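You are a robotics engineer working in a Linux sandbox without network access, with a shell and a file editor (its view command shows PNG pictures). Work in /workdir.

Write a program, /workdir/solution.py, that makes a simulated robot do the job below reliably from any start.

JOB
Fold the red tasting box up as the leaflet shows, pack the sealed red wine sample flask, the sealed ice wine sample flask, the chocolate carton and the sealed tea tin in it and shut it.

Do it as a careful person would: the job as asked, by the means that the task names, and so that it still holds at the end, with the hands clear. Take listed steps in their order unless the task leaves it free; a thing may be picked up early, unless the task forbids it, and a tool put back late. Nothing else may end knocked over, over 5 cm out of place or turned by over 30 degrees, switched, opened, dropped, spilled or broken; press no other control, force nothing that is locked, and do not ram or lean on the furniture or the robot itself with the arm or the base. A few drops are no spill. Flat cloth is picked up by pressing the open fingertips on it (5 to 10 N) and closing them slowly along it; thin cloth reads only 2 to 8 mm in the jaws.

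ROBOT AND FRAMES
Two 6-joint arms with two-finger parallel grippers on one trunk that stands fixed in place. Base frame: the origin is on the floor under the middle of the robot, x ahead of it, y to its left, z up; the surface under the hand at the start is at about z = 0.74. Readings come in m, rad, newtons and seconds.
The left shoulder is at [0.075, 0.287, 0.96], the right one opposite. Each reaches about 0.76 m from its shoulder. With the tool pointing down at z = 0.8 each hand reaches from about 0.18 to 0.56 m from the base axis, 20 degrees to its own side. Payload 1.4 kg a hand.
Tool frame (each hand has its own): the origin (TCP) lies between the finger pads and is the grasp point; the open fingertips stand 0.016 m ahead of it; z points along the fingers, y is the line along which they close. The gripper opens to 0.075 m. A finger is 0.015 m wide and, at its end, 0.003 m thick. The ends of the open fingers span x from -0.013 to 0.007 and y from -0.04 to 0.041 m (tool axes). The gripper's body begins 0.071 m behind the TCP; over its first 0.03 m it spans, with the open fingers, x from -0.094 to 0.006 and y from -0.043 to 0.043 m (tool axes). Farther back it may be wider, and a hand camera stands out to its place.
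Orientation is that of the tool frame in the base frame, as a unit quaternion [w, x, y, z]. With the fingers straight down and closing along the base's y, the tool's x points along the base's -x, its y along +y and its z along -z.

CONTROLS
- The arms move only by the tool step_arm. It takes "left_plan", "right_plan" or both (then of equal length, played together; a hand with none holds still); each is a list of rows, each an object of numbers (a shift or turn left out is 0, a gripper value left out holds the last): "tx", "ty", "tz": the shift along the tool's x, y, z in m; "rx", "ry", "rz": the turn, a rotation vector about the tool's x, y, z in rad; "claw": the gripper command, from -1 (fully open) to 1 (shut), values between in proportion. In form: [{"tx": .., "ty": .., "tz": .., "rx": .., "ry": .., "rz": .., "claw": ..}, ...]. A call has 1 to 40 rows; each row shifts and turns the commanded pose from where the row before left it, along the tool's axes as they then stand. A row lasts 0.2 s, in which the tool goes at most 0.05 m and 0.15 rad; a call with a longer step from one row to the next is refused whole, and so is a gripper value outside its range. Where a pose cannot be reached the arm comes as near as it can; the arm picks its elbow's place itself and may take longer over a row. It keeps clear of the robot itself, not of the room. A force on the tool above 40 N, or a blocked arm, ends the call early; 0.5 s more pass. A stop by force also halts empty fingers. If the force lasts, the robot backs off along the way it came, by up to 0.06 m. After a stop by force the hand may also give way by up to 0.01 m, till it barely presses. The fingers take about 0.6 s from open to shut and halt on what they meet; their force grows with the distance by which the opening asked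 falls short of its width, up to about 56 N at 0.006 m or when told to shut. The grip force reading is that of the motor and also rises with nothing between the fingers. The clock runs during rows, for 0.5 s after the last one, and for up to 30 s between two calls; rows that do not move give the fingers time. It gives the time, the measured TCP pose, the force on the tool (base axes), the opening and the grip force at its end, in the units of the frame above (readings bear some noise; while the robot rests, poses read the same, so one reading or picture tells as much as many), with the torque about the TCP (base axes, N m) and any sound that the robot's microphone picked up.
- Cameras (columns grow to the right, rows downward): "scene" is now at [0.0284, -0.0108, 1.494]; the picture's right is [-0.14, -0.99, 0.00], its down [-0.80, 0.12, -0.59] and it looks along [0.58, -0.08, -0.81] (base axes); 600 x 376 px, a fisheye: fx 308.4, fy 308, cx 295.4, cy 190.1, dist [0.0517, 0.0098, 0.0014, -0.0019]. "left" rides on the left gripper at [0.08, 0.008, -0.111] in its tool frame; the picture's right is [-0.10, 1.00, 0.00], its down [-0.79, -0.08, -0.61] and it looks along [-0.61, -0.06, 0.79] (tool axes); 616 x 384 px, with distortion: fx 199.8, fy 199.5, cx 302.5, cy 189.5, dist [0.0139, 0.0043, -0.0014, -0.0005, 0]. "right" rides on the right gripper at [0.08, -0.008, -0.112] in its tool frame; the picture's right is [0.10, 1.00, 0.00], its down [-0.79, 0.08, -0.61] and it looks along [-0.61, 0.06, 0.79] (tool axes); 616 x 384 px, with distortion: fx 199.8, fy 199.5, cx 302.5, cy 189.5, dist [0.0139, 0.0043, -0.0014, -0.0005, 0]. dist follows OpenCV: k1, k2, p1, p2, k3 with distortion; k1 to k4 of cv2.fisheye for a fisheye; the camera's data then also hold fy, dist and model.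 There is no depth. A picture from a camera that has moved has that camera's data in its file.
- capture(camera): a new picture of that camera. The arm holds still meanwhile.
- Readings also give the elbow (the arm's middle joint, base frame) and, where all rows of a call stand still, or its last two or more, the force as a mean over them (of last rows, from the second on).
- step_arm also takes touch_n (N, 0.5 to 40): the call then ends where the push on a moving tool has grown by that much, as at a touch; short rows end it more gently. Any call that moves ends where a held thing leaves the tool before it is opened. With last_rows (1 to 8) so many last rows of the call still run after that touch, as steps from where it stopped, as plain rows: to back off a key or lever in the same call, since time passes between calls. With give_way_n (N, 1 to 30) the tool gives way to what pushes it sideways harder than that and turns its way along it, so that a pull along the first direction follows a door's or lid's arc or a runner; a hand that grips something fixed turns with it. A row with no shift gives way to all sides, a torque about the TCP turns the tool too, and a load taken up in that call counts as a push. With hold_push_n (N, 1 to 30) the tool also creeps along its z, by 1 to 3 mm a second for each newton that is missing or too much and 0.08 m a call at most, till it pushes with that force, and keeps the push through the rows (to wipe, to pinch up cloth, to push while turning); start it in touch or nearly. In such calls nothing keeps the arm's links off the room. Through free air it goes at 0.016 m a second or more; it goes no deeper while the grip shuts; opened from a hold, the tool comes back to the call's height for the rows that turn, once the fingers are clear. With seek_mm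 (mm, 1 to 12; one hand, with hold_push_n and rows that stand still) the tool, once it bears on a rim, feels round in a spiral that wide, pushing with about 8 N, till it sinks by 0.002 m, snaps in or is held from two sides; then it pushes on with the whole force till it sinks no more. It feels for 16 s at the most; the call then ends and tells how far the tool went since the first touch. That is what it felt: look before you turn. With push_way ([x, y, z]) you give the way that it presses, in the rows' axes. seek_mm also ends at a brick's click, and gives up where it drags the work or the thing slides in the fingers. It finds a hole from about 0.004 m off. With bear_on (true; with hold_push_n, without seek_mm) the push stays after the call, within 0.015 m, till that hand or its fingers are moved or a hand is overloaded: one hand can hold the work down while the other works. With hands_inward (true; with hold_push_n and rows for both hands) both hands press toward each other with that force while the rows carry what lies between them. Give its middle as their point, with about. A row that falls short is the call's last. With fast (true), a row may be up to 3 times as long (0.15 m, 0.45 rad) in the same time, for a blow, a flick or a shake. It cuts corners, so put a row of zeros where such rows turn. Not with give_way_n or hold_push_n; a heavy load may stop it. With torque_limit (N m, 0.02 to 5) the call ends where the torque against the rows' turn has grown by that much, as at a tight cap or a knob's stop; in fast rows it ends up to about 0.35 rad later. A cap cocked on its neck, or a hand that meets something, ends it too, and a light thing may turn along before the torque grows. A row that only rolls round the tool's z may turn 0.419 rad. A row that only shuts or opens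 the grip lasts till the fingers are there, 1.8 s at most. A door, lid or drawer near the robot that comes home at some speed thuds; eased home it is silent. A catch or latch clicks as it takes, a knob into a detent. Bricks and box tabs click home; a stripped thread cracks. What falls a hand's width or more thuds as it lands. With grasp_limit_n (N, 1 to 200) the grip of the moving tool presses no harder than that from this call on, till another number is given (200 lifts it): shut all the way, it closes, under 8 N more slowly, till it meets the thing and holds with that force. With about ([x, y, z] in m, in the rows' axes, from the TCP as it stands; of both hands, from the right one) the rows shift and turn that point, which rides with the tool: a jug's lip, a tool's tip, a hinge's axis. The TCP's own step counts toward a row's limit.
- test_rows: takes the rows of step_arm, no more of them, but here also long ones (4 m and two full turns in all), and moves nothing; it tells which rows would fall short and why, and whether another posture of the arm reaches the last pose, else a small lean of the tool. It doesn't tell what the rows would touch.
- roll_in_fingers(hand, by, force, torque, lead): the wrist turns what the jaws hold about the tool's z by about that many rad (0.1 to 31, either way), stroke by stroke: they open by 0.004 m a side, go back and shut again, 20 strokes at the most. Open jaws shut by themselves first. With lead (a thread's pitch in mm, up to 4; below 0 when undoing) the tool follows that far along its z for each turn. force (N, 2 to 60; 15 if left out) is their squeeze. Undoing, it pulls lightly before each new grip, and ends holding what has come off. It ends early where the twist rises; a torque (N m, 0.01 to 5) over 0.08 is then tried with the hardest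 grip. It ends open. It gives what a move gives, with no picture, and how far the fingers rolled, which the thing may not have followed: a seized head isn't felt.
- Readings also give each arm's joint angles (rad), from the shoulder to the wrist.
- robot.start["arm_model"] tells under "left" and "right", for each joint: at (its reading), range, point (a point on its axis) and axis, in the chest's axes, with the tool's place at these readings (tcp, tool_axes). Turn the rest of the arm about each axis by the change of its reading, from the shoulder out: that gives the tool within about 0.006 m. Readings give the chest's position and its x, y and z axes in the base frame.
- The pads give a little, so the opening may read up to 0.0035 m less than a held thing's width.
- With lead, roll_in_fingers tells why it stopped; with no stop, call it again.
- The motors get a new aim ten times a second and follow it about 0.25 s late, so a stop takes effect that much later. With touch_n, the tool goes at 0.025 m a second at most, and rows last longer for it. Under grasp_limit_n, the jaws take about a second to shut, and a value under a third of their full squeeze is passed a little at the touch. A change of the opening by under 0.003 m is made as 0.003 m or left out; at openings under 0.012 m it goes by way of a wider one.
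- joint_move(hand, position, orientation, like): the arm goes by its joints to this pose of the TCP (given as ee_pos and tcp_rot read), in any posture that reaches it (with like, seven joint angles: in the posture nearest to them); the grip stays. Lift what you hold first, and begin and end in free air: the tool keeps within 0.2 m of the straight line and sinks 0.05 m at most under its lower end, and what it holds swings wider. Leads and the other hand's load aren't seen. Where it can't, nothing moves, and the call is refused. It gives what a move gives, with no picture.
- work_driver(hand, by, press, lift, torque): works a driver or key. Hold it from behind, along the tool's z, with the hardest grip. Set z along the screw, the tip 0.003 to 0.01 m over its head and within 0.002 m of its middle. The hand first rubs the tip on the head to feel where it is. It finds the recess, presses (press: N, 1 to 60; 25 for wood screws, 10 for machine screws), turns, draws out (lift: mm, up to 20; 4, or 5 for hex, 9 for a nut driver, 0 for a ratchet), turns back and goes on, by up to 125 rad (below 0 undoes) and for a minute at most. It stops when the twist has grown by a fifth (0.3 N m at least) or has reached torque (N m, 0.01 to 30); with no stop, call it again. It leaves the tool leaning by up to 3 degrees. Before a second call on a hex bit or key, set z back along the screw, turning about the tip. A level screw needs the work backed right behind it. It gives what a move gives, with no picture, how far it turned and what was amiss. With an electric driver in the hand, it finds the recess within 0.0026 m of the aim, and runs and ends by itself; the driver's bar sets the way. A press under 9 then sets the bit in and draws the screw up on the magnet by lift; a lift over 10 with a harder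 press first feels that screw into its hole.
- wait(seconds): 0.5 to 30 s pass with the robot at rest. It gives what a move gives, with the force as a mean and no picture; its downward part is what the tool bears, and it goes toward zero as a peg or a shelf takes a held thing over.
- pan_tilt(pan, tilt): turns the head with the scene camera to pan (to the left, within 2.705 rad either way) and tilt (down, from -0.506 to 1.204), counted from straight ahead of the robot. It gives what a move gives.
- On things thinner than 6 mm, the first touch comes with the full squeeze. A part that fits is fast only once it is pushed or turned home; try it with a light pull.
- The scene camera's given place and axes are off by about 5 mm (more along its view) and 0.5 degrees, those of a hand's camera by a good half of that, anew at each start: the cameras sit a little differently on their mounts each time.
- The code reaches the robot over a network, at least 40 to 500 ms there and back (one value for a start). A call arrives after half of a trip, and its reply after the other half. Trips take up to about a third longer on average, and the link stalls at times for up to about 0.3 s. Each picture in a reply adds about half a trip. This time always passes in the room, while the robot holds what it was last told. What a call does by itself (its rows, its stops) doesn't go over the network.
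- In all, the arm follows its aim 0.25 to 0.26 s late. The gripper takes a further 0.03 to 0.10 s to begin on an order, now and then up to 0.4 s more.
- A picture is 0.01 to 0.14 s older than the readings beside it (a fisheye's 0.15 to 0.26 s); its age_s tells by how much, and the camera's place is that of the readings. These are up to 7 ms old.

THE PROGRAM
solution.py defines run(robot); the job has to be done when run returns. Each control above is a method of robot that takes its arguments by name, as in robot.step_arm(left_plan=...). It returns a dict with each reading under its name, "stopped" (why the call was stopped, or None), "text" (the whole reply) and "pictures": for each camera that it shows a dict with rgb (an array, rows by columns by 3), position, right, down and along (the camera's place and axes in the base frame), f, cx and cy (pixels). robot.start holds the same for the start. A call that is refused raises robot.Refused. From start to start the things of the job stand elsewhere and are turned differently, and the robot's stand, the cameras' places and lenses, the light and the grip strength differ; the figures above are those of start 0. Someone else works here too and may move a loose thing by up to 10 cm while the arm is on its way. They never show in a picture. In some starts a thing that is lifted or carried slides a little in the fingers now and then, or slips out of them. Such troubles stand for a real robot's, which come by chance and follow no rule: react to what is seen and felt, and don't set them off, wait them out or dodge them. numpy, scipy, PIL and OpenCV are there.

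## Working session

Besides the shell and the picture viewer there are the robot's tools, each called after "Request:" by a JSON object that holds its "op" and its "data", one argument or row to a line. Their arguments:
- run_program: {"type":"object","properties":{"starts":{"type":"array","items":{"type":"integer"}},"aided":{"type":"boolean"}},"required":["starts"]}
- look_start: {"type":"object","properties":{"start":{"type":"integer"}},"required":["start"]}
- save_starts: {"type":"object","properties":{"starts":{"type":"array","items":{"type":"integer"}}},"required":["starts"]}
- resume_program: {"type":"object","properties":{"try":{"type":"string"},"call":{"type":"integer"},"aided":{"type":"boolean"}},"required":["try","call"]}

Start 0 reads:
time: 0.0
left_ee_pos: [0.256, 0.0919, 1.0197]
left_tcp_rot: [-0.003, 0.002, 1.0, -0.003]
left_contact_force: [-0.5, 1.3, -0.1]
left_wrist_torque: [0.0, 0.02, 0.0]
left_gripper_width: 0.0751
left_finger_force: 0.1
left_joint angles: [0.712, 0.185, 0.0, 1.466, 1.491, 1.564, 0.709]
left_elbow: [0.1121, 0.2551, 1.2191]
right_ee_pos: [0.2837, -0.1767, 0.997]
right_tcp_rot: [0.001, 0.0, 1.0, 0.004]
right_contact_force: [-0.5, -0.8, 0.0]
right_wrist_torque: [0.01, -0.02, 0.02]
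right_gripper_width: 0.0751
right_finger_force: 0.1
right_joint angles: [0.428, 0.084, 0.0, 1.672, 1.382, 1.566, 0.429]
right_elbow: [0.0978, -0.2831, 1.223]
chest position: [0.0, -0.0, 0.96]
chest axes: [[1.0, 0.0, 0.0], [0.0, 1.0, 0.0], [0.0, 0.0, 1.0]]
head pan, tilt: [-0.143, 0.942]
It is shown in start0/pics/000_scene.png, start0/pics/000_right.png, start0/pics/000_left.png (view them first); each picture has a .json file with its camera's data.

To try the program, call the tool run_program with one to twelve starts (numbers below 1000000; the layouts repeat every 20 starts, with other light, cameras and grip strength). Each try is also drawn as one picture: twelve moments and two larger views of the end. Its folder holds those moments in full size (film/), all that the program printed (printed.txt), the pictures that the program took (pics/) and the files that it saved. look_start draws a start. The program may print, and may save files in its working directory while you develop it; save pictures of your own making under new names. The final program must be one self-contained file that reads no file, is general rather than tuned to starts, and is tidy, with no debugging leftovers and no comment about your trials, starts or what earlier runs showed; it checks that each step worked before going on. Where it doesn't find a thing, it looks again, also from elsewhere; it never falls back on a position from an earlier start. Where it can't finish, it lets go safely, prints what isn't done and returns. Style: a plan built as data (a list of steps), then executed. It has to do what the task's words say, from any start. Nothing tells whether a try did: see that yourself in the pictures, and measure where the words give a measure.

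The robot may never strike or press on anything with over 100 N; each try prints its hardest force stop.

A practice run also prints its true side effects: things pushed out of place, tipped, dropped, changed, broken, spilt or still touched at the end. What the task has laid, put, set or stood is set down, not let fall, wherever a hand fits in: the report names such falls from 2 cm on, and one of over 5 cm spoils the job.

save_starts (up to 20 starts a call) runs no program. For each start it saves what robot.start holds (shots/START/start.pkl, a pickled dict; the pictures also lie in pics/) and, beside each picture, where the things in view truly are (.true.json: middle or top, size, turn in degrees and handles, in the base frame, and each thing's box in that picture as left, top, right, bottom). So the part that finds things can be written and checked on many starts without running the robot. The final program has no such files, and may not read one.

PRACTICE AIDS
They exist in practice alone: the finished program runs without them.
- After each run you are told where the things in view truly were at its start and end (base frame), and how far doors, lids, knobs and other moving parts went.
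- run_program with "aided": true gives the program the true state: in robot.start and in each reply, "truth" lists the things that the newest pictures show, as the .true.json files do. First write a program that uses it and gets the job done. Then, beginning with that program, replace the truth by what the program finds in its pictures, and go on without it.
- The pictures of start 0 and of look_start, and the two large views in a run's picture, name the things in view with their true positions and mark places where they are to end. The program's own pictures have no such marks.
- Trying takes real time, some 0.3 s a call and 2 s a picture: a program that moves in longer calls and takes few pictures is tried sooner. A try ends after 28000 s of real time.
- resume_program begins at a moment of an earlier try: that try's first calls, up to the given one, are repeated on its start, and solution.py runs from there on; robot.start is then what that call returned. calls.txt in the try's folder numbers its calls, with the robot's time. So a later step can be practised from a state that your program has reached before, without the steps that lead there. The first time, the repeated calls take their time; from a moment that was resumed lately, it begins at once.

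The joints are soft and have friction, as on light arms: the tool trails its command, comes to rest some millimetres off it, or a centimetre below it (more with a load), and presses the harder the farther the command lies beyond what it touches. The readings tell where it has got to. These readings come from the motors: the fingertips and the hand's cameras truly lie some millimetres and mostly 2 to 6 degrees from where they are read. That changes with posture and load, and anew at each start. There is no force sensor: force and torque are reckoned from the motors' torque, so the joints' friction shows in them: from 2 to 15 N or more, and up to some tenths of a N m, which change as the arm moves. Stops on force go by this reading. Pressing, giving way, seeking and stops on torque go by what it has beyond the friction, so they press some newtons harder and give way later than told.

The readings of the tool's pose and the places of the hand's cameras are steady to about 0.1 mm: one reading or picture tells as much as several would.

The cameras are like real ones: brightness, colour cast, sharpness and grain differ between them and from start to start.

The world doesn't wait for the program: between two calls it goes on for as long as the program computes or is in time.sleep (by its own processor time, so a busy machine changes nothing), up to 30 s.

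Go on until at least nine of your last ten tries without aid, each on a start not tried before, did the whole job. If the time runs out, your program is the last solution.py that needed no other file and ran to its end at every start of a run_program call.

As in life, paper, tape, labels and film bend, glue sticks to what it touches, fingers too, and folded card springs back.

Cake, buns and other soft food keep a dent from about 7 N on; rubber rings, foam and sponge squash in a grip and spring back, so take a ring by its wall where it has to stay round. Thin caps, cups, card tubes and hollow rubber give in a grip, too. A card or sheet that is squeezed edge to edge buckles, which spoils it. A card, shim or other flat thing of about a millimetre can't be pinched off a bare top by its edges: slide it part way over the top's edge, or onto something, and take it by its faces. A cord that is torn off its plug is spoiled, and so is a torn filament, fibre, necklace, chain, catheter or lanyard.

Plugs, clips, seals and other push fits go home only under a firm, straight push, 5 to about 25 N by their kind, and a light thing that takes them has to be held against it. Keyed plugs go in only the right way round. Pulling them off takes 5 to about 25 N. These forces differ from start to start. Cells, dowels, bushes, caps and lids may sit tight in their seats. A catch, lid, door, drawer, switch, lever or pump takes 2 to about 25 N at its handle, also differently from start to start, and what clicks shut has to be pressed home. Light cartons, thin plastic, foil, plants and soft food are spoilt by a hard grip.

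```bash
cd /workdir && ls -laR . | head -50 && cat start0/pics/*.json; nproc; free -g; python3 -c "import cv2, scipy, numpy; print(cv2.__version__, scipy.__version__, numpy.__version__)"; pip list 2>/dev/null
```

```text
.:
total 16
drwxr-xr-x  4 agent agent 4096 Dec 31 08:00 .
drwxr-xr-x 22 root  root  4096 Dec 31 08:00 ..
drwxr-xr-x  2 agent agent 4096 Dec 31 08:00 pics
drwxr-xr-x  3 agent agent 4096 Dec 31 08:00 start0

./pics:
total 8
drwxr-xr-x 2 agent agent 4096 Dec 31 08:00 .
drwxr-xr-x 4 agent agent 4096 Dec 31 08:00 ..

./start0:
total 12
drwxr-xr-x 3 agent agent 4096 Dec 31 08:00 .
drwxr-xr-x 4 agent agent 4096 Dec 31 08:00 ..
drwxr-xr-x 2 agent agent 4096 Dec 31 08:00 pics

./start0/pics:
total 940
drwxr-xr-x 2 agent agent   4096 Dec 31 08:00 .
drwxr-xr-x 3 agent agent   4096 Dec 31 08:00 ..
-rw-r--r-- 1 agent agent    278 Jan  1  1970 000_left.json
-rw-r--r-- 1 agent agent 317857 Jan  1  1970 000_left.png
-rw-r--r-- 1 agent agent    278 Jan  1  1970 000_right.json
-rw-r--r-- 1 agent agent 311005 Jan  1  1970 000_right.png
-rw-r--r-- 1 agent agent    274 Jan  1  1970 000_scene.json
-rw-r--r-- 1 agent agent 310607 Jan  1  1970 000_scene.png
{"position": [0.1769, 0.1008, 1.131], "right": [0.1022, 0.9947, -0.0067], "down": [0.7894, -0.0771, 0.6091], "along": [0.6053, -0.0675, -0.7931], "f": 199.8, "cx": 302.5, "cy": 189.5, "fy": 199.5, "dist": [0.0139, 0.0043, -0.0014, -0.0005, 0], "model": "radial", "age_s": 0.043}{"position": [0.2036, -0.1856, 1.1083], "right": [-0.0954, 0.9955, 0.0064], "down": [0.7862, 0.0714, 0.6138], "along": [0.6105, 0.0635, -0.7895], "f": 199.8, "cx": 302.5, "cy": 189.5, "fy": 199.5, "dist": [0.0139, 0.0043, -0.0014, -0.0005, 0], "model": "radial", "age_s": 0.036}{"position": [0.0284, -0.0108, 1.494], "right": [-0.1433, -0.9897, 0.0], "down":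 [-0.8009, 0.116, -0.5874], "along": [0.5813, -0.0842, -0.8093], "f": 308.4, "cx": 295.4, "cy": 190.1, "fy": 308.0, "dist": [0.0517, 0.0098, 0.0014, -0.0019], "model": "fisheye", "age_s": 0.205}2
               total        used        free      shared  buff/cache   available
Mem:               3           0           3           0           0           3
Swap:              0           0           0
4.12.0 1.16.1 2.3.5
```

View /workdir/start0/pics/000_scene.png

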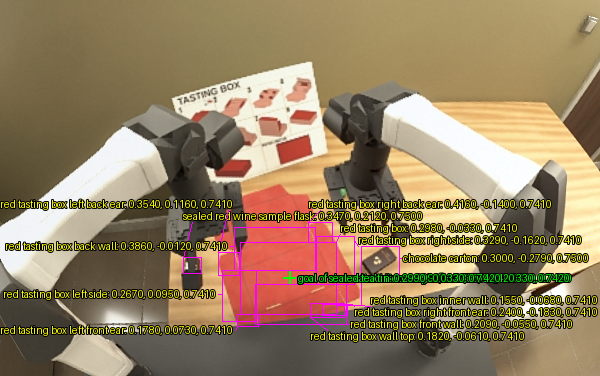

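View /workdir/start0/pics/000_right.png

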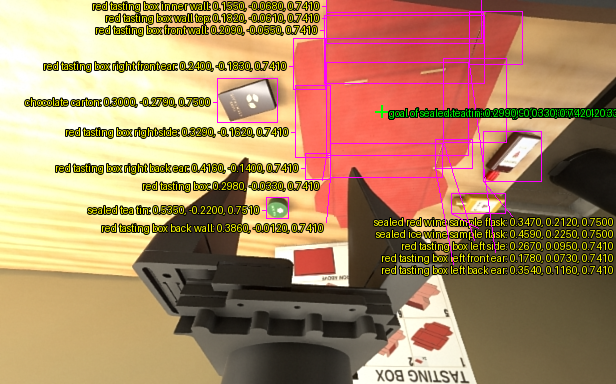

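View /workdir/start0/pics/000_left.png

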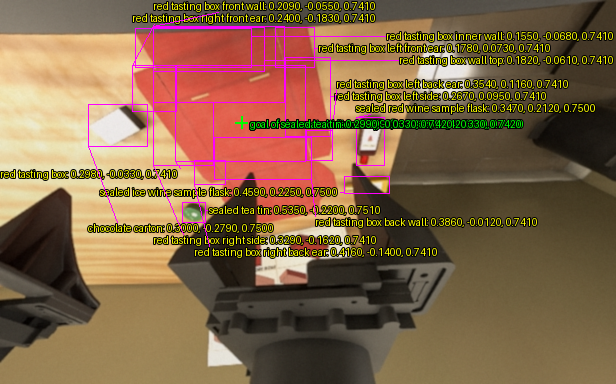

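Request:
{"op": "save_starts", "data": {
  "starts": [0,1,2,3,4,5,6,7,8,9,10,11,12,13,14,15,16,17,18,19]
}}

```text
shots/0: start.pkl, pics/000_scene.true.json, pics/000_right.true.json, pics/000_left.true.json
shots/1: start.pkl, pics/000_scene.true.json, pics/000_right.true.json, pics/000_left.true.json
shots/2: start.pkl, pics/000_scene.true.json, pics/000_right.true.json, pics/000_left.true.json
shots/3: start.pkl, pics/000_scene.true.json, pics/000_right.true.json, pics/000_left.true.json
shots/4: start.pkl, pics/000_scene.true.json, pics/000_right.true.json, pics/000_left.true.json
shots/5: start.pkl, pics/000_scene.true.json, pics/000_right.true.json, pics/000_left.true.json
shots/6: start.pkl, pics/000_scene.true.json, pics/000_right.true.json, pics/000_left.true.json
shots/7: start.pkl, pics/000_scene.true.json, pics/000_right.true.json, pics/000_left.true.json
shots/8: start.pkl, pics/000_scene.true.json, pics/000_right.true.json, pics/000_left.true.json
shots/9: start.pkl, pics/000_scene.true.json, pics/000_right.true.json, pics/000_left.true.json
shots/10: start.pkl, pics/000_scene.true.json, pics/000_right.true.json, pics/000_left.true.json
shots/11: start.pkl, pics/000_scene.true.json, pics/000_right.true.json, pics/000_left.true.json
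shots/12: start.pkl, pics/000_scene.true.json, pics/000_right.true.json, pics/000_left.true.json
shots/13: start.pkl, pics/000_scene.true.json, pics/000_right.true.json, pics/000_left.true.json
shots/14: start.pkl, pics/000_scene.true.json, pics/000_right.true.json, pics/000_left.true.json
shots/15: start.pkl, pics/000_scene.true.json, pics/000_right.true.json, pics/000_left.true.json
shots/16: start.pkl, pics/000_scene.true.json, pics/000_right.true.json, pics/000_left.true.json
shots/17: start.pkl, pics/000_scene.true.json, pics/000_right.true.json, pics/000_left.true.json
shots/18: start.pkl, pics/000_scene.true.json, pics/000_right.true.json, pics/000_left.true.json
shots/19: start.pkl, pics/000_scene.true.json, pics/000_right.true.json, pics/000_left.true.json
```

Request:
{"op": "look_start", "data": {
  "start": 1
}}

```text
time: 0.0
left_ee_pos: [0.2716, 0.033, 0.9803]
left_tcp_rot: [0.003, 0.001, 1.0, -0.001]
left_contact_force: [-0.1, 0.4, 0.3]
left_wrist_torque: [0.0, 0.0, 0.04]
left_gripper_width: 0.0751
left_finger_force: 0.0
left_joint angles: [0.808, 0.374, 0.0, 1.377, 1.384, 1.574, 0.806]
left_elbow: [0.1399, 0.2161, 1.2061]
right_ee_pos: [0.2141, -0.5119, 0.9987]
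right_tcp_rot: [-0.001, 0.004, 1.0, -0.01]
right_contact_force: [-0.1, -0.1, -0.3]
right_wrist_torque: [0.04, 0.01, 0.0]
right_gripper_width: 0.0751
right_finger_force: 0.1
right_joint angles: [-0.812, 0.059, 0.0, 1.691, 1.379, 1.585, -0.803]
right_elbow: [0.085, -0.3259, 1.2239]
chest position: [0.0001, 0.0, 0.96]
chest axes: [[1.0, 0.0, 0.0], [0.0, 1.0, 0.0], [0.0, 0.0, 1.0]]
head pan, tilt: [0.061, 1.103]
pictures: runs/002_start1/pics/000_scene.png, runs/002_start1/pics/000_right.png, runs/002_start1/pics/000_left.png
```

```bash
cd /workdir && ls shots/0/pics; cat shots/0/pics/000_scene.true.json; echo; python3 -c "
import pickle
d=pickle.load(open('shots/0/start.pkl','rb'))
for k,v in d.items():
    if k=='pictures':
        for c,p in v.items(): print(c,{a:(b if a!='rgb' else b.shape) for a,b in p.items()})
    else: print(k,repr(v))
"
```

```text
000_left.json
000_left.png
000_left.true.json
000_right.json
000_right.png
000_right.true.json
000_scene.json
000_scene.png
000_scene.true.json
{"time_s": 0.0, "things": [{"name": "red tasting box", "centre": [0.298, -0.033, 0.741], "size": [0.212, 0.129, 0.002], "yaw": -76.0, "tilt": 0, "foot_top_z": [0.74, 0.742], "box": [240, 242, 336, 314]}, {"name": "sealed red wine sample flask", "centre": [0.347, 0.212, 0.75], "size": [0.04, 0.096, 0.021], "yaw": -92.0, "tilt": 0, "foot_top_z": [0.74, 0.761], "box": [183, 257, 201, 273]}, {"name": "red tasting box inside", "top": [0.299, -0.033, 0.742], "size": [0.186, 0.096], "yaw": -76.0}, {"name": "sealed ice wine sample flask", "centre": [0.459, 0.225, 0.75], "size": [0.04, 0.096, 0.021], "yaw": -176.0, "tilt": 0, "foot_top_z": [0.74, 0.761]}, {"name": "chocolate carton", "centre": [0.3, -0.279, 0.75], "size": [0.045, 0.085, 0.02], "yaw": -158.0, "tilt": 0, "foot_top_z": [0.74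, 0.76], "box": [361, 246, 399, 276]}, {"name": "sealed tea tin", "centre": [0.535, -0.22, 0.751], "size": [0.05, 0.05, 0.022], "yaw": 14.0, "tilt": 0, "foot_top_z": [0.74, 0.762]}, {"name": "red tasting box right front ear", "centre": [0.24, -0.183, 0.741], "handles": [[0.216, -0.184, 0.741]], "moves": "turns", "axis": [-0.23, 0.97, 0.0], "pivot": [0.268, -0.177, 0.741], "now": -0.0, "shut_open": [90.0, 0.0], "box": [336, 276, 361, 305]}, {"name": "red tasting box right side", "centre": [0.329, -0.162, 0.741], "moves": "turns", "axis": [-0.97, -0.23, 0.0], "pivot": [0.322, -0.136, 0.741], "now": 0.0, "shut_open": [90.0, 0.0], "box": [316, 236, 354, 284]}, {"name": "red tasting box left side", "centre": [0.267, 0.095, 0.741], "moves": "turns", "axis": [0.97, 0.23, 0.0], "pivot": [0.273, 0.07, 0.741], "now": 0.0, "shut_open": [90.0, 0.0], "box": [222, 270, 256, 321]}, {"name": "red tasting box left front ear", "centre": [0.178, 0.073, 0.741], "handles": [[0.158, 0.058, 0.741]], "moves": "turns", "axis": [-0.23, 0.97, 0.0], "pivot": [0.206, 0.081, 0.741], "now": -0.0, "shut_open": [90.0, 0.0], "box": [237, 314, 258, 326]}, {"name": "red tasting box right back ear", "centre": [0.416, -0.14, 0.741], "handles": [[0.436, -0.131, 0.741]], "moves": "turns", "axis": [0.23, -0.97, 0.0], "pivot": [0.389, -0.148, 0.741], "now": 0.0, "shut_open": [90.0, 0.0], "box": [308, 222, 332, 242]}, {"name": "red tasting box front wall", "centre": [0.209, -0.055, 0.741], "moves": "turns", "axis": [-0.23, 0.97, 0.0], "pivot": [0.235, -0.048, 0.741], "now": -0.0, "shut_open": [90.0, 0.0], "box": [255, 284, 346, 324]}, {"name": "red tasting box left back ear", "centre": [0.354, 0.116, 0.741], "handles": [[0.377, 0.11, 0.741]], "moves": "turns", "axis": [0.23, -0.97, 0.0], "pivot": [0.327, 0.11, 0.741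], "now": 0.0, "shut_open": [90.0, 0.0], "box": [218, 252, 239, 275]}, {"name": "red tasting box wall top", "centre": [0.182, -0.061, 0.741], "moves": "turns", "axis": [-0.23, 0.97, 0.0], "pivot": [0.184, -0.061, 0.741], "now": -0.0, "shut_open": [90.0, 0.0], "box": [310, 303, 344, 317]}, {"name": "red tasting box inner wall", "centre": [0.155, -0.068, 0.741], "handles": [[0.137, -0.072, 0.741]], "moves": "turns", "axis": [-0.23, 0.97, 0.0], "pivot": [0.18, -0.062, 0.741], "now": -0.0, "shut_open": [90.0, 0.0], "box": [322, 304, 347, 315]}, {"name": "red tasting box back wall", "centre": [0.386, -0.012, 0.741], "moves": "turns", "axis": [0.23, -0.97, 0.0], "pivot": [0.36, -0.018, 0.741], "now": -0.0, "shut_open": [90.0, 0.0], "box": [234, 227, 315, 270]}]}
stopped None
text 'time: 0.0\nleft_ee_pos: [0.256, 0.0919, 1.0197]\nleft_tcp_rot: [-0.003, 0.002, 1.0, -0.003]\nleft_contact_force: [-0.5, 1.3, -0.1]\nleft_wrist_torque: [0.0, 0.02, 0.0]\nleft_gripper_width: 0.0751\nleft_finger_force: 0.1\nleft_joint angles: [0.712, 0.185, 0.0, 1.466, 1.491, 1.564, 0.709]\nleft_elbow: [0.1121, 0.2551, 1.2191]\nright_ee_pos: [0.2837, -0.1767, 0.997]\nright_tcp_rot: [0.001, 0.0, 1.0, 0.004]\nright_contact_force: [-0.5, -0.8, 0.0]\nright_wrist_torque: [0.01, -0.02, 0.02]\nright_gripper_width: 0.0751\nright_finger_force: 0.1\nright_joint angles: [0.428, 0.084, 0.0, 1.672, 1.382, 1.566, 0.429]\nright_elbow: [0.0978, -0.2831, 1.223]\nchest position: [0.0, -0.0, 0.96]\nchest axes: [[1.0, 0.0, 0.0], [0.0, 1.0, 0.0], [0.0, 0.0, 1.0]]\nhead pan, tilt: [-0.143, 0.942]'
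time 0.0
left_ee_pos [0.256, 0.0919, 1.0197]
left_tcp_rot [-0.003, 0.002, 1.0, -0.003]
left_contact_force [-0.5, 1.3, -0.1]
left_wrist_torque [0.0, 0.02, 0.0]
left_gripper_width 0.0751
left_finger_force 0.1
left_joint angles [0.712, 0.185, 0.0, 1.466, 1.491, 1.564, 0.709]
left_elbow [0.1121, 0.2551, 1.2191]
right_ee_pos [0.2837, -0.1767, 0.997]
right_tcp_rot [0.001, 0.0, 1.0, 0.004]
right_contact_force [-0.5, -0.8, 0.0]
right_wrist_torque [0.01, -0.02, 0.02]
right_gripper_width 0.0751
right_finger_force 0.1
right_joint angles [0.428, 0.084, 0.0, 1.672, 1.382, 1.566, 0.429]
right_elbow [0.0978, -0.2831, 1.223]
chest position [0.0, -0.0, 0.96]
chest axes [[1.0, 0.0, 0.0], [0.0, 1.0, 0.0], [0.0, 0.0, 1.0]]
head pan, tilt [-0.143, 0.942]
scene {'position': array([ 0.0284, -0.0108,  1.494 ]), 'right': array([-0.1433, -0.9897,  0.    ]), 'down': array([-0.8009,  0.116 , -0.5874]), 'along': array([ 0.5813, -0.0842, -0.8093]), 'f': 308.4, 'cx': 295.4, 'cy': 190.1, 'fy': 308.0, 'dist': array([ 0.0517,  0.0098,  0.0014, -0.0019]), 'model': 'fisheye', 'age_s': 0.205, 'rgb': (376, 600, 3)}
right {'position': array([ 0.2036, -0.1856,  1.1083]), 'right': array([-0.0954,  0.9955,  0.0064]), 'down': array([0.7862, 0.0714, 0.6138]), 'along': array([ 0.6105,  0.0635, -0.7895]), 'f': 199.8, 'cx': 302.5, 'cy': 189.5, 'fy': 199.5, 'dist': array([ 0.0139,  0.0043, -0.0014, -0.0005,  0.    ]), 'model': 'radial', 'age_s': 0.036, 'rgb': (384, 616, 3)}
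left {'position': array([0.1769, 0.1008, 1.131 ]), 'right': array([ 0.1022,  0.9947, -0.0067]), 'down': array([ 0.7894, -0.0771,  0.6091]), 'along': array([ 0.6053, -0.0675, -0.7931]), 'f': 199.8, 'cx': 302.5, 'cy': 189.5, 'fy': 199.5, 'dist': array([ 0.0139,  0.0043, -0.0014, -0.0005,  0.    ]), 'model': 'radial', 'age_s': 0.043, 'rgb': (384, 616, 3)}
arm_model {'left': {'at': [0.71122, 0.18535, 0.0, 1.46538, 1.49086, 1.56347, 0.70808], 'range': [[-2.58309, 3.01942], [-1.53589, 2.05949], [0.0, 0.0], [0.03491, 3.05433], [-1.53589, 1.53589], [0.03491, 3.10669], [-2.05949, 2.05949]], 'point': [[0.06, 0.3, -0.0409], [0.0751, 0.2869, 0.0], [0.0751, 0.2869, 0.0], [0.112, 0.2552, 0.2595], [0.3006, 0.0926, 0.2998], [0.3305, 0.0668, 0.2258], [0.3005, 0.0924, 0.1905]], 'axis': [[0.0, 0.0, -1.0], [0.6528, 0.7575, 0.0], [0.0, 0.0, 0.0], [0.6528, 0.7575, 0.0], [0.6528, 0.7575, 0.0], [0.7575, -0.6528, 0.0002], [0.0046, 0.0056, 1.0]], 'slides': [False, False, False, False, False, False, False], 'tcp': [0.2559, 0.0918, 0.0597], 'tool_axes': [[-1.0, 0.0032, 0.0046], [0.0032, 1.0, -0.0056], [-0.0046, -0.0056, -1.0]]}, 'right': {'at': [0.42813, 0.0829, 0.0, 1.67237, 1.38213, 1.56469, 0.42865], 'range': [[-2.58309, 3.01942], [-1.53589, 2.05949], [0.0, 0.0], [0.03491, 3.05433], [-1.53589, 1.53589], [0.03491, 3.10669], [-2.05949, 2.05949]], 'point': [[0.06, -0.3, -0.0409], [0.0782, -0.2917, 0.0], [0.0782, -0.2917, 0.0], [0.0981, -0.2826, 0.2631], [0.3272, -0.178, 0.2771], [0.3634, -0.1615, 0.2033], [0.3275, -0.1777, 0.1678]], 'axis': [[0.0, 0.0, 1.0], [-0.4152, 0.9097, 0.0], [0.0, 0.0, 0.0], [-0.4152, 0.9097, 0.0], [-0.4152, 0.9097, 0.0], [-0.9097, -0.4152, -0.0041], [0.0012, 0.0072, -1.0]], 'slides': [False, False, False, False, False, False, False], 'tcp': [0.2837, -0.1767, 0.0368], 'tool_axes':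 [[-1.0, 0.0004, -0.0012], [0.0004, 1.0, 0.0072], [0.0012, 0.0072, -1.0]]}}
```

View /workdir/runs/002_start1/pics/000_scene.png

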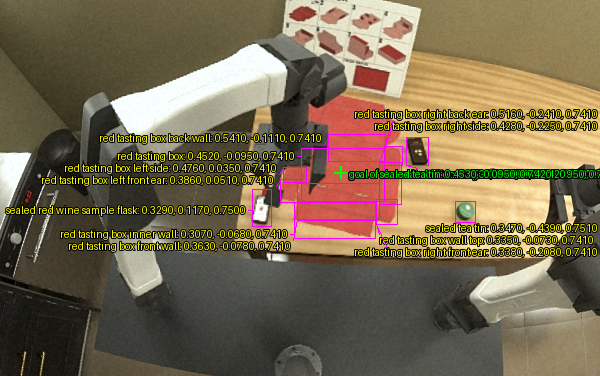

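```bash
cd /workdir && mkdir -p dev view && cat > dev/lay.py <<'E'
import json,glob
for s in range(20):
    T={}
    for c in ['scene','left','right']:
        for t in json.load(open(f'shots/{s}/pics/000_{c}.true.json'))['things']: T[t['name']]=t
    out=f'{s:2d} '
    for n,k in [('red tasting box','box'),('sealed red wine sample flask','red'),('sealed ice wine sample flask','ice'),('chocolate carton','choc'),('sealed tea tin','tin')]:
        if n in T:
            t=T[n]; out+=f"{k} {t['centre'][:2]} {t['yaw']} {t['size'] if k=='box' else ''}| "
    print(out)
    print('     ',[ (n,T[n].get('size')) for n in T if 'moves' not in T[n]][1:], len(T))
E
python3 dev/lay.py
python3 -c "
from PIL import Image
import pickle
for k in range(2):
    W=Image.new('RGB',(1800,376*4))
    for i in range(10):
        d=pickle.load(open(f'shots/{k*10+i}/start.pkl','rb'))
        W.paste(Image.fromarray(d['pictures']['scene']['rgb']),((i%3)*600,(i//3)*376))
    W.save(f'view/all{k}.jpg',quality=90)
"
```

```text
 0 box [0.298, -0.033] -76.0 [0.212, 0.129, 0.002]| red [0.347, 0.212] -92.0 | ice [0.459, 0.225] -176.0 | choc [0.3, -0.279] -158.0 | tin [0.535, -0.22] 14.0 | 
      [('sealed red wine sample flask', [0.04, 0.096, 0.021]), ('red tasting box inside', [0.186, 0.096]), ('sealed ice wine sample flask', [0.04, 0.096, 0.021]), ('chocolate carton', [0.045, 0.085, 0.02]), ('sealed tea tin', [0.05, 0.05, 0.022])] 16
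 1 box [0.452, -0.095] -100.0 [0.212, 0.129, 0.002]| red [0.329, 0.117] -95.0 | ice [0.548, 0.11] 118.0 | choc [0.534, -0.315] -83.0 | tin [0.347, -0.439] -121.0 | 
      [('sealed red wine sample flask', [0.04, 0.096, 0.021]), ('red tasting box inside', [0.186, 0.096]), ('sealed ice wine sample flask', [0.04, 0.096, 0.021]), ('chocolate carton', [0.045, 0.085, 0.02]), ('sealed tea tin', [0.05, 0.05, 0.022])] 16
 2 box [0.442, -0.083] -101.0 [0.212, 0.129, 0.002]| red [0.314, 0.188] -87.0 | ice [0.504, 0.173] -106.0 | choc [0.282, -0.258] -32.0 | tin [0.434, -0.36] 26.0 | 
      [('sealed red wine sample flask', [0.04, 0.096, 0.021]), ('red tasting box inside', [0.186, 0.096]), ('sealed ice wine sample flask', [0.04, 0.096, 0.021]), ('chocolate carton', [0.045, 0.085, 0.02]), ('sealed tea tin', [0.05, 0.05, 0.022])] 16
 3 box [0.403, -0.071] -90.0 [0.212, 0.129, 0.002]| red [0.303, 0.128] -93.0 | ice [0.475, 0.111] -92.0 | choc [0.332, -0.296] -80.0 | tin [0.489, -0.336] 147.0 | 
      [('sealed red wine sample flask', [0.04, 0.096, 0.021]), ('red tasting box inside', [0.186, 0.096]), ('sealed ice wine sample flask', [0.04, 0.096, 0.021]), ('chocolate carton', [0.045, 0.085, 0.02]), ('sealed tea tin', [0.05, 0.05, 0.022])] 16
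 4 box [0.413, 0.011] -126.0 [0.212, 0.129, 0.002]| red [0.3, 0.221] -103.0 | ice [0.526, 0.22] 100.0 | choc [0.332, -0.235] 172.0 | tin [0.466, -0.278] 133.0 | 
      [('sealed red wine sample flask', [0.04, 0.096, 0.021]), ('red tasting box inside', [0.186, 0.096]), ('sealed ice wine sample flask', [0.04, 0.096, 0.021]), ('chocolate carton', [0.045, 0.085, 0.02]), ('sealed tea tin', [0.05, 0.05, 0.022])] 16
 5 box [0.437, 0.126] -83.0 [0.212, 0.129, 0.002]| red [0.378, 0.318] -91.0 | ice [0.594, 0.33] -123.0 | choc [0.279, -0.176] -161.0 | tin [0.574, -0.07] -41.0 | 
      [('sealed red wine sample flask', [0.04, 0.096, 0.021]), ('red tasting box inside', [0.186, 0.096]), ('sealed ice wine sample flask', [0.04, 0.096, 0.021]), ('chocolate carton', [0.045, 0.085, 0.02]), ('sealed tea tin', [0.05, 0.05, 0.022])] 16
 6 box [0.326, 0.002] -119.0 [0.212, 0.129, 0.002]| red [0.252, 0.248] 88.0 | ice [0.465, 0.203] -108.0 | choc [0.349, -0.215] 106.0 | tin [0.463, -0.286] 23.0 | 
      [('sealed red wine sample flask', [0.04, 0.096, 0.021]), ('red tasting box inside', [0.186, 0.096]), ('sealed ice wine sample flask', [0.04, 0.096, 0.021]), ('chocolate carton', [0.045, 0.085, 0.02]), ('sealed tea tin', [0.05, 0.05, 0.022])] 16
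 7 box [0.406, 0.021] -109.0 [0.212, 0.129, 0.002]| red [0.313, 0.277] -99.0 | ice [0.493, 0.282] -98.0 | choc [0.307, -0.217] -22.0 | tin [0.498, -0.226] 124.0 | 
      [('sealed red wine sample flask', [0.04, 0.096, 0.021]), ('red tasting box inside', [0.186, 0.096]), ('sealed ice wine sample flask', [0.04, 0.096, 0.021]), ('chocolate carton', [0.045, 0.085, 0.02]), ('sealed tea tin', [0.05, 0.05, 0.022])] 16
 8 box [0.406, 0.012] -95.0 [0.212, 0.129, 0.002]| red [0.348, 0.291] -89.0 | ice [0.5, 0.269] -99.0 | choc [0.305, -0.2] 175.0 | tin [0.508, -0.208] 47.0 | 
      [('sealed red wine sample flask', [0.04, 0.096, 0.021]), ('red tasting box inside', [0.186, 0.096]), ('sealed ice wine sample flask', [0.04, 0.096, 0.021]), ('chocolate carton', [0.045, 0.085, 0.02]), ('sealed tea tin', [0.05, 0.05, 0.022])] 16
 9 box [0.367, -0.014] -103.0 [0.212, 0.129, 0.002]| red [0.255, 0.173] 97.0 | ice [0.482, 0.157] -87.0 | choc [0.426, -0.29] -12.0 | tin [0.237, -0.344] -166.0 | 
      [('sealed red wine sample flask', [0.04, 0.096, 0.021]), ('red tasting box inside', [0.186, 0.096]), ('sealed ice wine sample flask', [0.04, 0.096, 0.021]), ('chocolate carton', [0.045, 0.085, 0.02]), ('sealed tea tin', [0.05, 0.05, 0.022])] 16
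10 box [0.427, -0.125] -69.0 [0.212, 0.129, 0.002]| red [0.336, 0.11] -90.0 | ice [0.533, 0.137] 83.0 | choc [0.404, -0.379] -10.0 | tin [0.522, -0.326] 153.0 | 
      [('sealed red wine sample flask', [0.04, 0.096, 0.021]), ('red tasting box inside', [0.186, 0.096]), ('sealed ice wine sample flask', [0.04, 0.096, 0.021]), ('chocolate carton', [0.045, 0.085, 0.02]), ('sealed tea tin', [0.05, 0.05, 0.022])] 16
11 box [0.402, 0.047] -89.0 [0.212, 0.129, 0.002]| red [0.308, 0.283] -85.0 | ice [0.555, 0.259] -101.0 | choc [0.324, -0.217] 43.0 | tin [0.478, -0.19] 95.0 | 
      [('sealed red wine sample flask', [0.04, 0.096, 0.021]), ('red tasting box inside', [0.186, 0.096]), ('sealed ice wine sample flask', [0.04, 0.096, 0.021]), ('chocolate carton', [0.045, 0.085, 0.02]), ('sealed tea tin', [0.05, 0.05, 0.022])] 16
12 box [0.338, -0.012] -82.0 [0.212, 0.129, 0.002]| red [0.321, 0.216] -82.0 | ice [0.493, 0.22] -78.0 | choc [0.377, -0.298] -161.0 | tin [0.555, -0.214] 147.0 | 
      [('sealed red wine sample flask', [0.04, 0.096, 0.021]), ('red tasting box inside', [0.186, 0.096]), ('sealed ice wine sample flask', [0.04, 0.096, 0.021]), ('chocolate carton', [0.045, 0.085, 0.02]), ('sealed tea tin', [0.05, 0.05, 0.022])] 16
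13 box [0.441, -0.067] -57.0 [0.212, 0.129, 0.002]| red [0.291, 0.151] -84.0 | ice [0.463, 0.182] -120.0 | choc [0.388, -0.386] -143.0 | tin [0.483, -0.329] 63.0 | 
      [('sealed red wine sample flask', [0.04, 0.096, 0.021]), ('red tasting box inside', [0.186, 0.096]), ('sealed ice wine sample flask', [0.04, 0.096, 0.021]), ('chocolate carton', [0.045, 0.085, 0.02]), ('sealed tea tin', [0.05, 0.05, 0.022])] 16
14 box [0.43, 0.129] -115.0 [0.212, 0.129, 0.002]| red [0.359, 0.327] 158.0 | ice [0.491, 0.336] -90.0 | choc [0.321, -0.166] 57.0 | tin [0.443, -0.15] -154.0 | 
      [('sealed red wine sample flask', [0.04, 0.096, 0.021]), ('red tasting box inside', [0.186, 0.096]), ('sealed ice wine sample flask', [0.04, 0.096, 0.021]), ('chocolate carton', [0.045, 0.085, 0.02]), ('sealed tea tin', [0.05, 0.05, 0.022])] 16
15 box [0.419, 0.036] -60.0 [0.212, 0.129, 0.002]| red [0.332, 0.222] -106.0 | ice [0.575, 0.229] 56.0 | choc [0.321, -0.226] -74.0 | tin [0.532, -0.276] 152.0 | 
      [('sealed red wine sample flask', [0.04, 0.096, 0.021]), ('red tasting box inside', [0.186, 0.096]), ('sealed ice wine sample flask', [0.04, 0.096, 0.021]), ('chocolate carton', [0.045, 0.085, 0.02]), ('sealed tea tin', [0.05, 0.05, 0.022])] 16
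16 box [0.338, -0.015] -95.0 [0.212, 0.129, 0.002]| red [0.312, 0.226] 146.0 | ice [0.506, 0.222] -106.0 | choc [0.28, -0.269] 10.0 | tin [0.49, -0.231] 15.0 | 
      [('sealed red wine sample flask', [0.04, 0.096, 0.021]), ('red tasting box inside', [0.186, 0.096]), ('sealed ice wine sample flask', [0.04, 0.096, 0.021]), ('chocolate carton', [0.045, 0.085, 0.02]), ('sealed tea tin', [0.05, 0.05, 0.022])] 16
17 box [0.275, 0.065] -84.0 [0.212, 0.129, 0.002]| red [0.259, 0.289] -95.0 | ice [0.458, 0.313] -57.0 | choc [0.422, -0.259] 121.0 | tin [0.232, -0.154] -158.0 | 
      [('sealed red wine sample flask', [0.04, 0.096, 0.021]), ('red tasting box inside', [0.186, 0.096]), ('sealed ice wine sample flask', [0.04, 0.096, 0.021]), ('chocolate carton', [0.045, 0.085, 0.02]), ('sealed tea tin', [0.05, 0.05, 0.022])] 16
18 box [0.376, -0.075] -72.0 [0.212, 0.129, 0.002]| red [0.321, 0.165] -91.0 | ice [0.578, 0.168] -108.0 | choc [0.421, -0.334] -114.0 | tin [0.57, -0.267] -65.0 | 
      [('sealed red wine sample flask', [0.04, 0.096, 0.021]), ('red tasting box inside', [0.186, 0.096]), ('sealed ice wine sample flask', [0.04, 0.096, 0.021]), ('chocolate carton', [0.045, 0.085, 0.02]), ('sealed tea tin', [0.05, 0.05, 0.022])] 16
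19 box [0.449, -0.039] -116.0 [0.212, 0.129, 0.002]| red [0.289, 0.16] -73.0 | ice [0.484, 0.166] -108.0 | choc [0.383, -0.337] 176.0 | tin [0.511, -0.335] 56.0 | 
      [('sealed red wine sample flask', [0.04, 0.096, 0.021]), ('red tasting box inside', [0.186, 0.096]), ('sealed ice wine sample flask', [0.04, 0.096, 0.021]), ('chocolate carton', [0.045, 0.085, 0.02]), ('sealed tea tin', [0.05, 0.05, 0.022])] 16
```

View /workdir/view/all0.jpg

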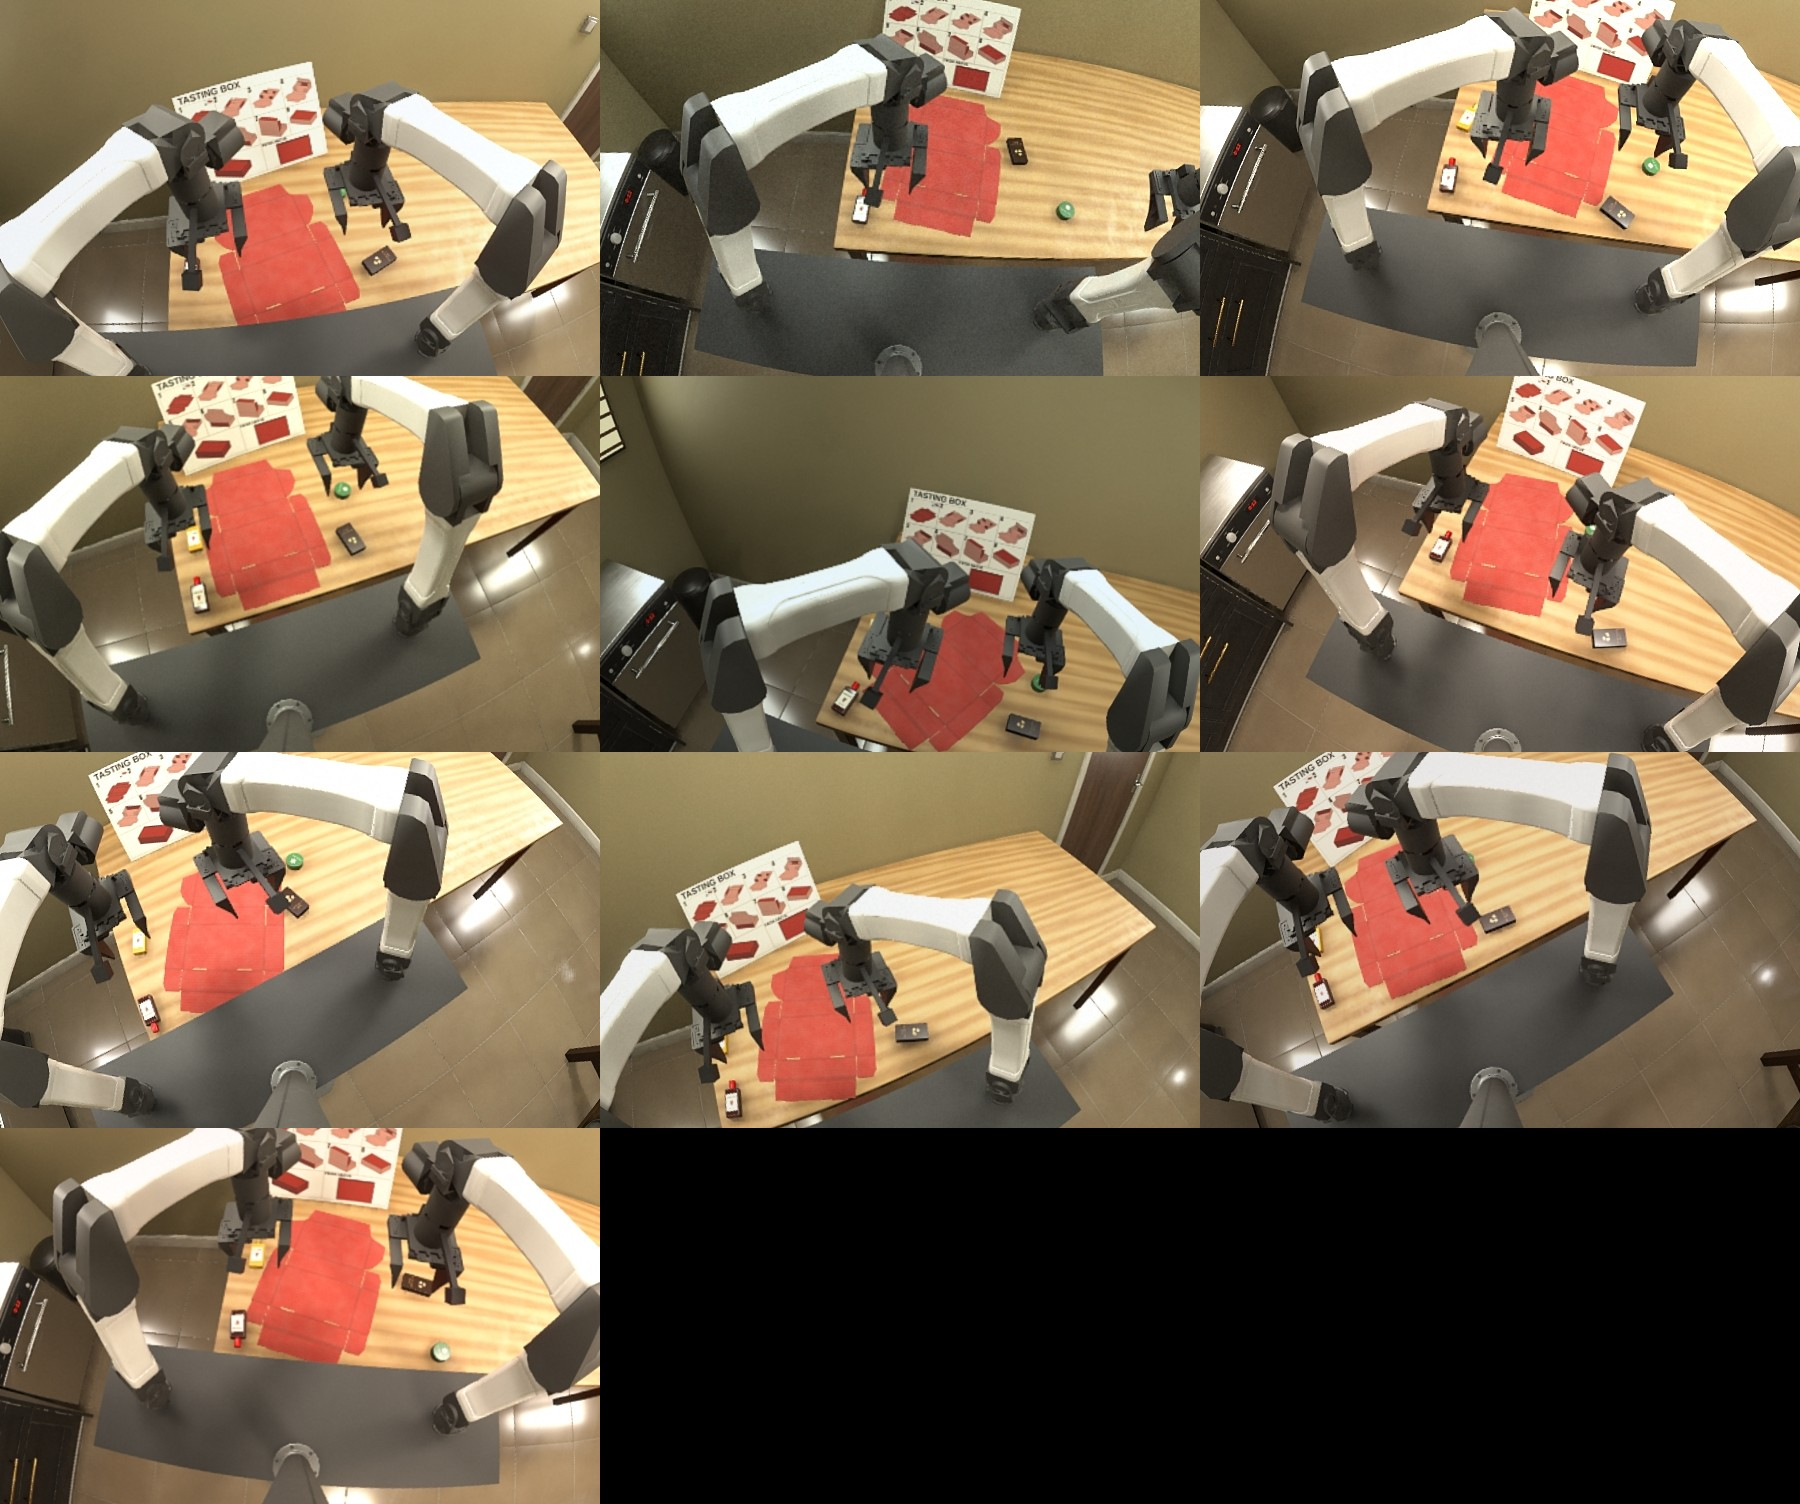

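```bash
cd /workdir && cat > solution.py <<'E'
import numpy as np, json, pickle
from scipy.spatial.transform import Rotation as Rot
def Rq(q): return Rot.from_quat([q[1],q[2],q[3],q[0]]).as_matrix()
DOWN=np.diag([-1.,1,-1])
def rows(p0,R0,p1,R1,claw=None,step=0.04,turn=0.13):
    rv=Rot.from_matrix(R0.T@R1).as_rotvec()
    n=int(max(1,np.ceil(np.linalg.norm(p1-p0)/step),np.ceil(np.linalg.norm(rv)/turn)))
    out=[];R=R0.copy()
    for i in range(n):
        t=R.T@((p1-p0)/n); r=rv/n
        d=dict(tx=t[0],ty=t[1],tz=t[2],rx=r[0],ry=r[1],rz=r[2])
        if claw is not None: d['claw']=claw
        out.append({k:float(v) for k,v in d.items()}); R=R@Rot.from_rotvec(r).as_matrix()
    return out
def run(robot):
    st=robot.start
    cmd={h:(np.array(st[h+'_ee_pos']),Rq(st[h+'_tcp_rot'])) for h in ('left','right')}
    log=[]
    def go(h,p,R,claw=None):
        p=np.array(p,float)
        r=robot.step_arm(**{h+'_plan':rows(*cmd[h],p,R,claw)})
        cmd[h]=(p,R)
        print(h,'cmd',p,'got',r[h+'_ee_pos'],np.degrees(Rot.from_matrix(R.T@Rq(r[h+'_tcp_rot'])).as_rotvec()).round(2),r['stopped'],list(r['pictures']))
        log.append(r)
        return r
    def cap(c):
        r=robot.capture(camera=c); log.append(r); return r
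    r=go('left',[0.25,0.5,1.05],DOWN); print(r['text']); print(list(r))
    r=go('right',[0.25,-0.5,1.05],DOWN)
    r=robot.pan_tilt(pan=0,tilt=1.0); print(r['text']); log.append(r)
    r=cap('scene'); print(r['text']); print(json.dumps(r.get('truth')))
    Ry=lambda a: Rot.from_euler('y',a,degrees=True).as_matrix()
    for p in ([0.55,-0.05,1.0],[0.66,0.05,0.98],[0.66,-0.1,0.98],[0.66,-0.1,0.9],[0.66,0.05,0.9]):
        go('right',p,Ry(-70)@DOWN); cap('right')
    go('right',[0.55,-0.05,1.0],Ry(-70)@DOWN)
    for p in ([0.55,-0.05,0.9],[0.45,-0.07,0.9],[0.35,-0.07,0.9],[0.35,-0.07,0.82]):
        go('right',p,DOWN); r=cap('right')
    print(json.dumps(r.get('truth')))
    go('right',[0.35,-0.07,0.82],DOWN,1); robot.wait(seconds=1); cap('right')
    pickle.dump(log,open('log.pkl','wb'))
E
```

```text
(no output)
```

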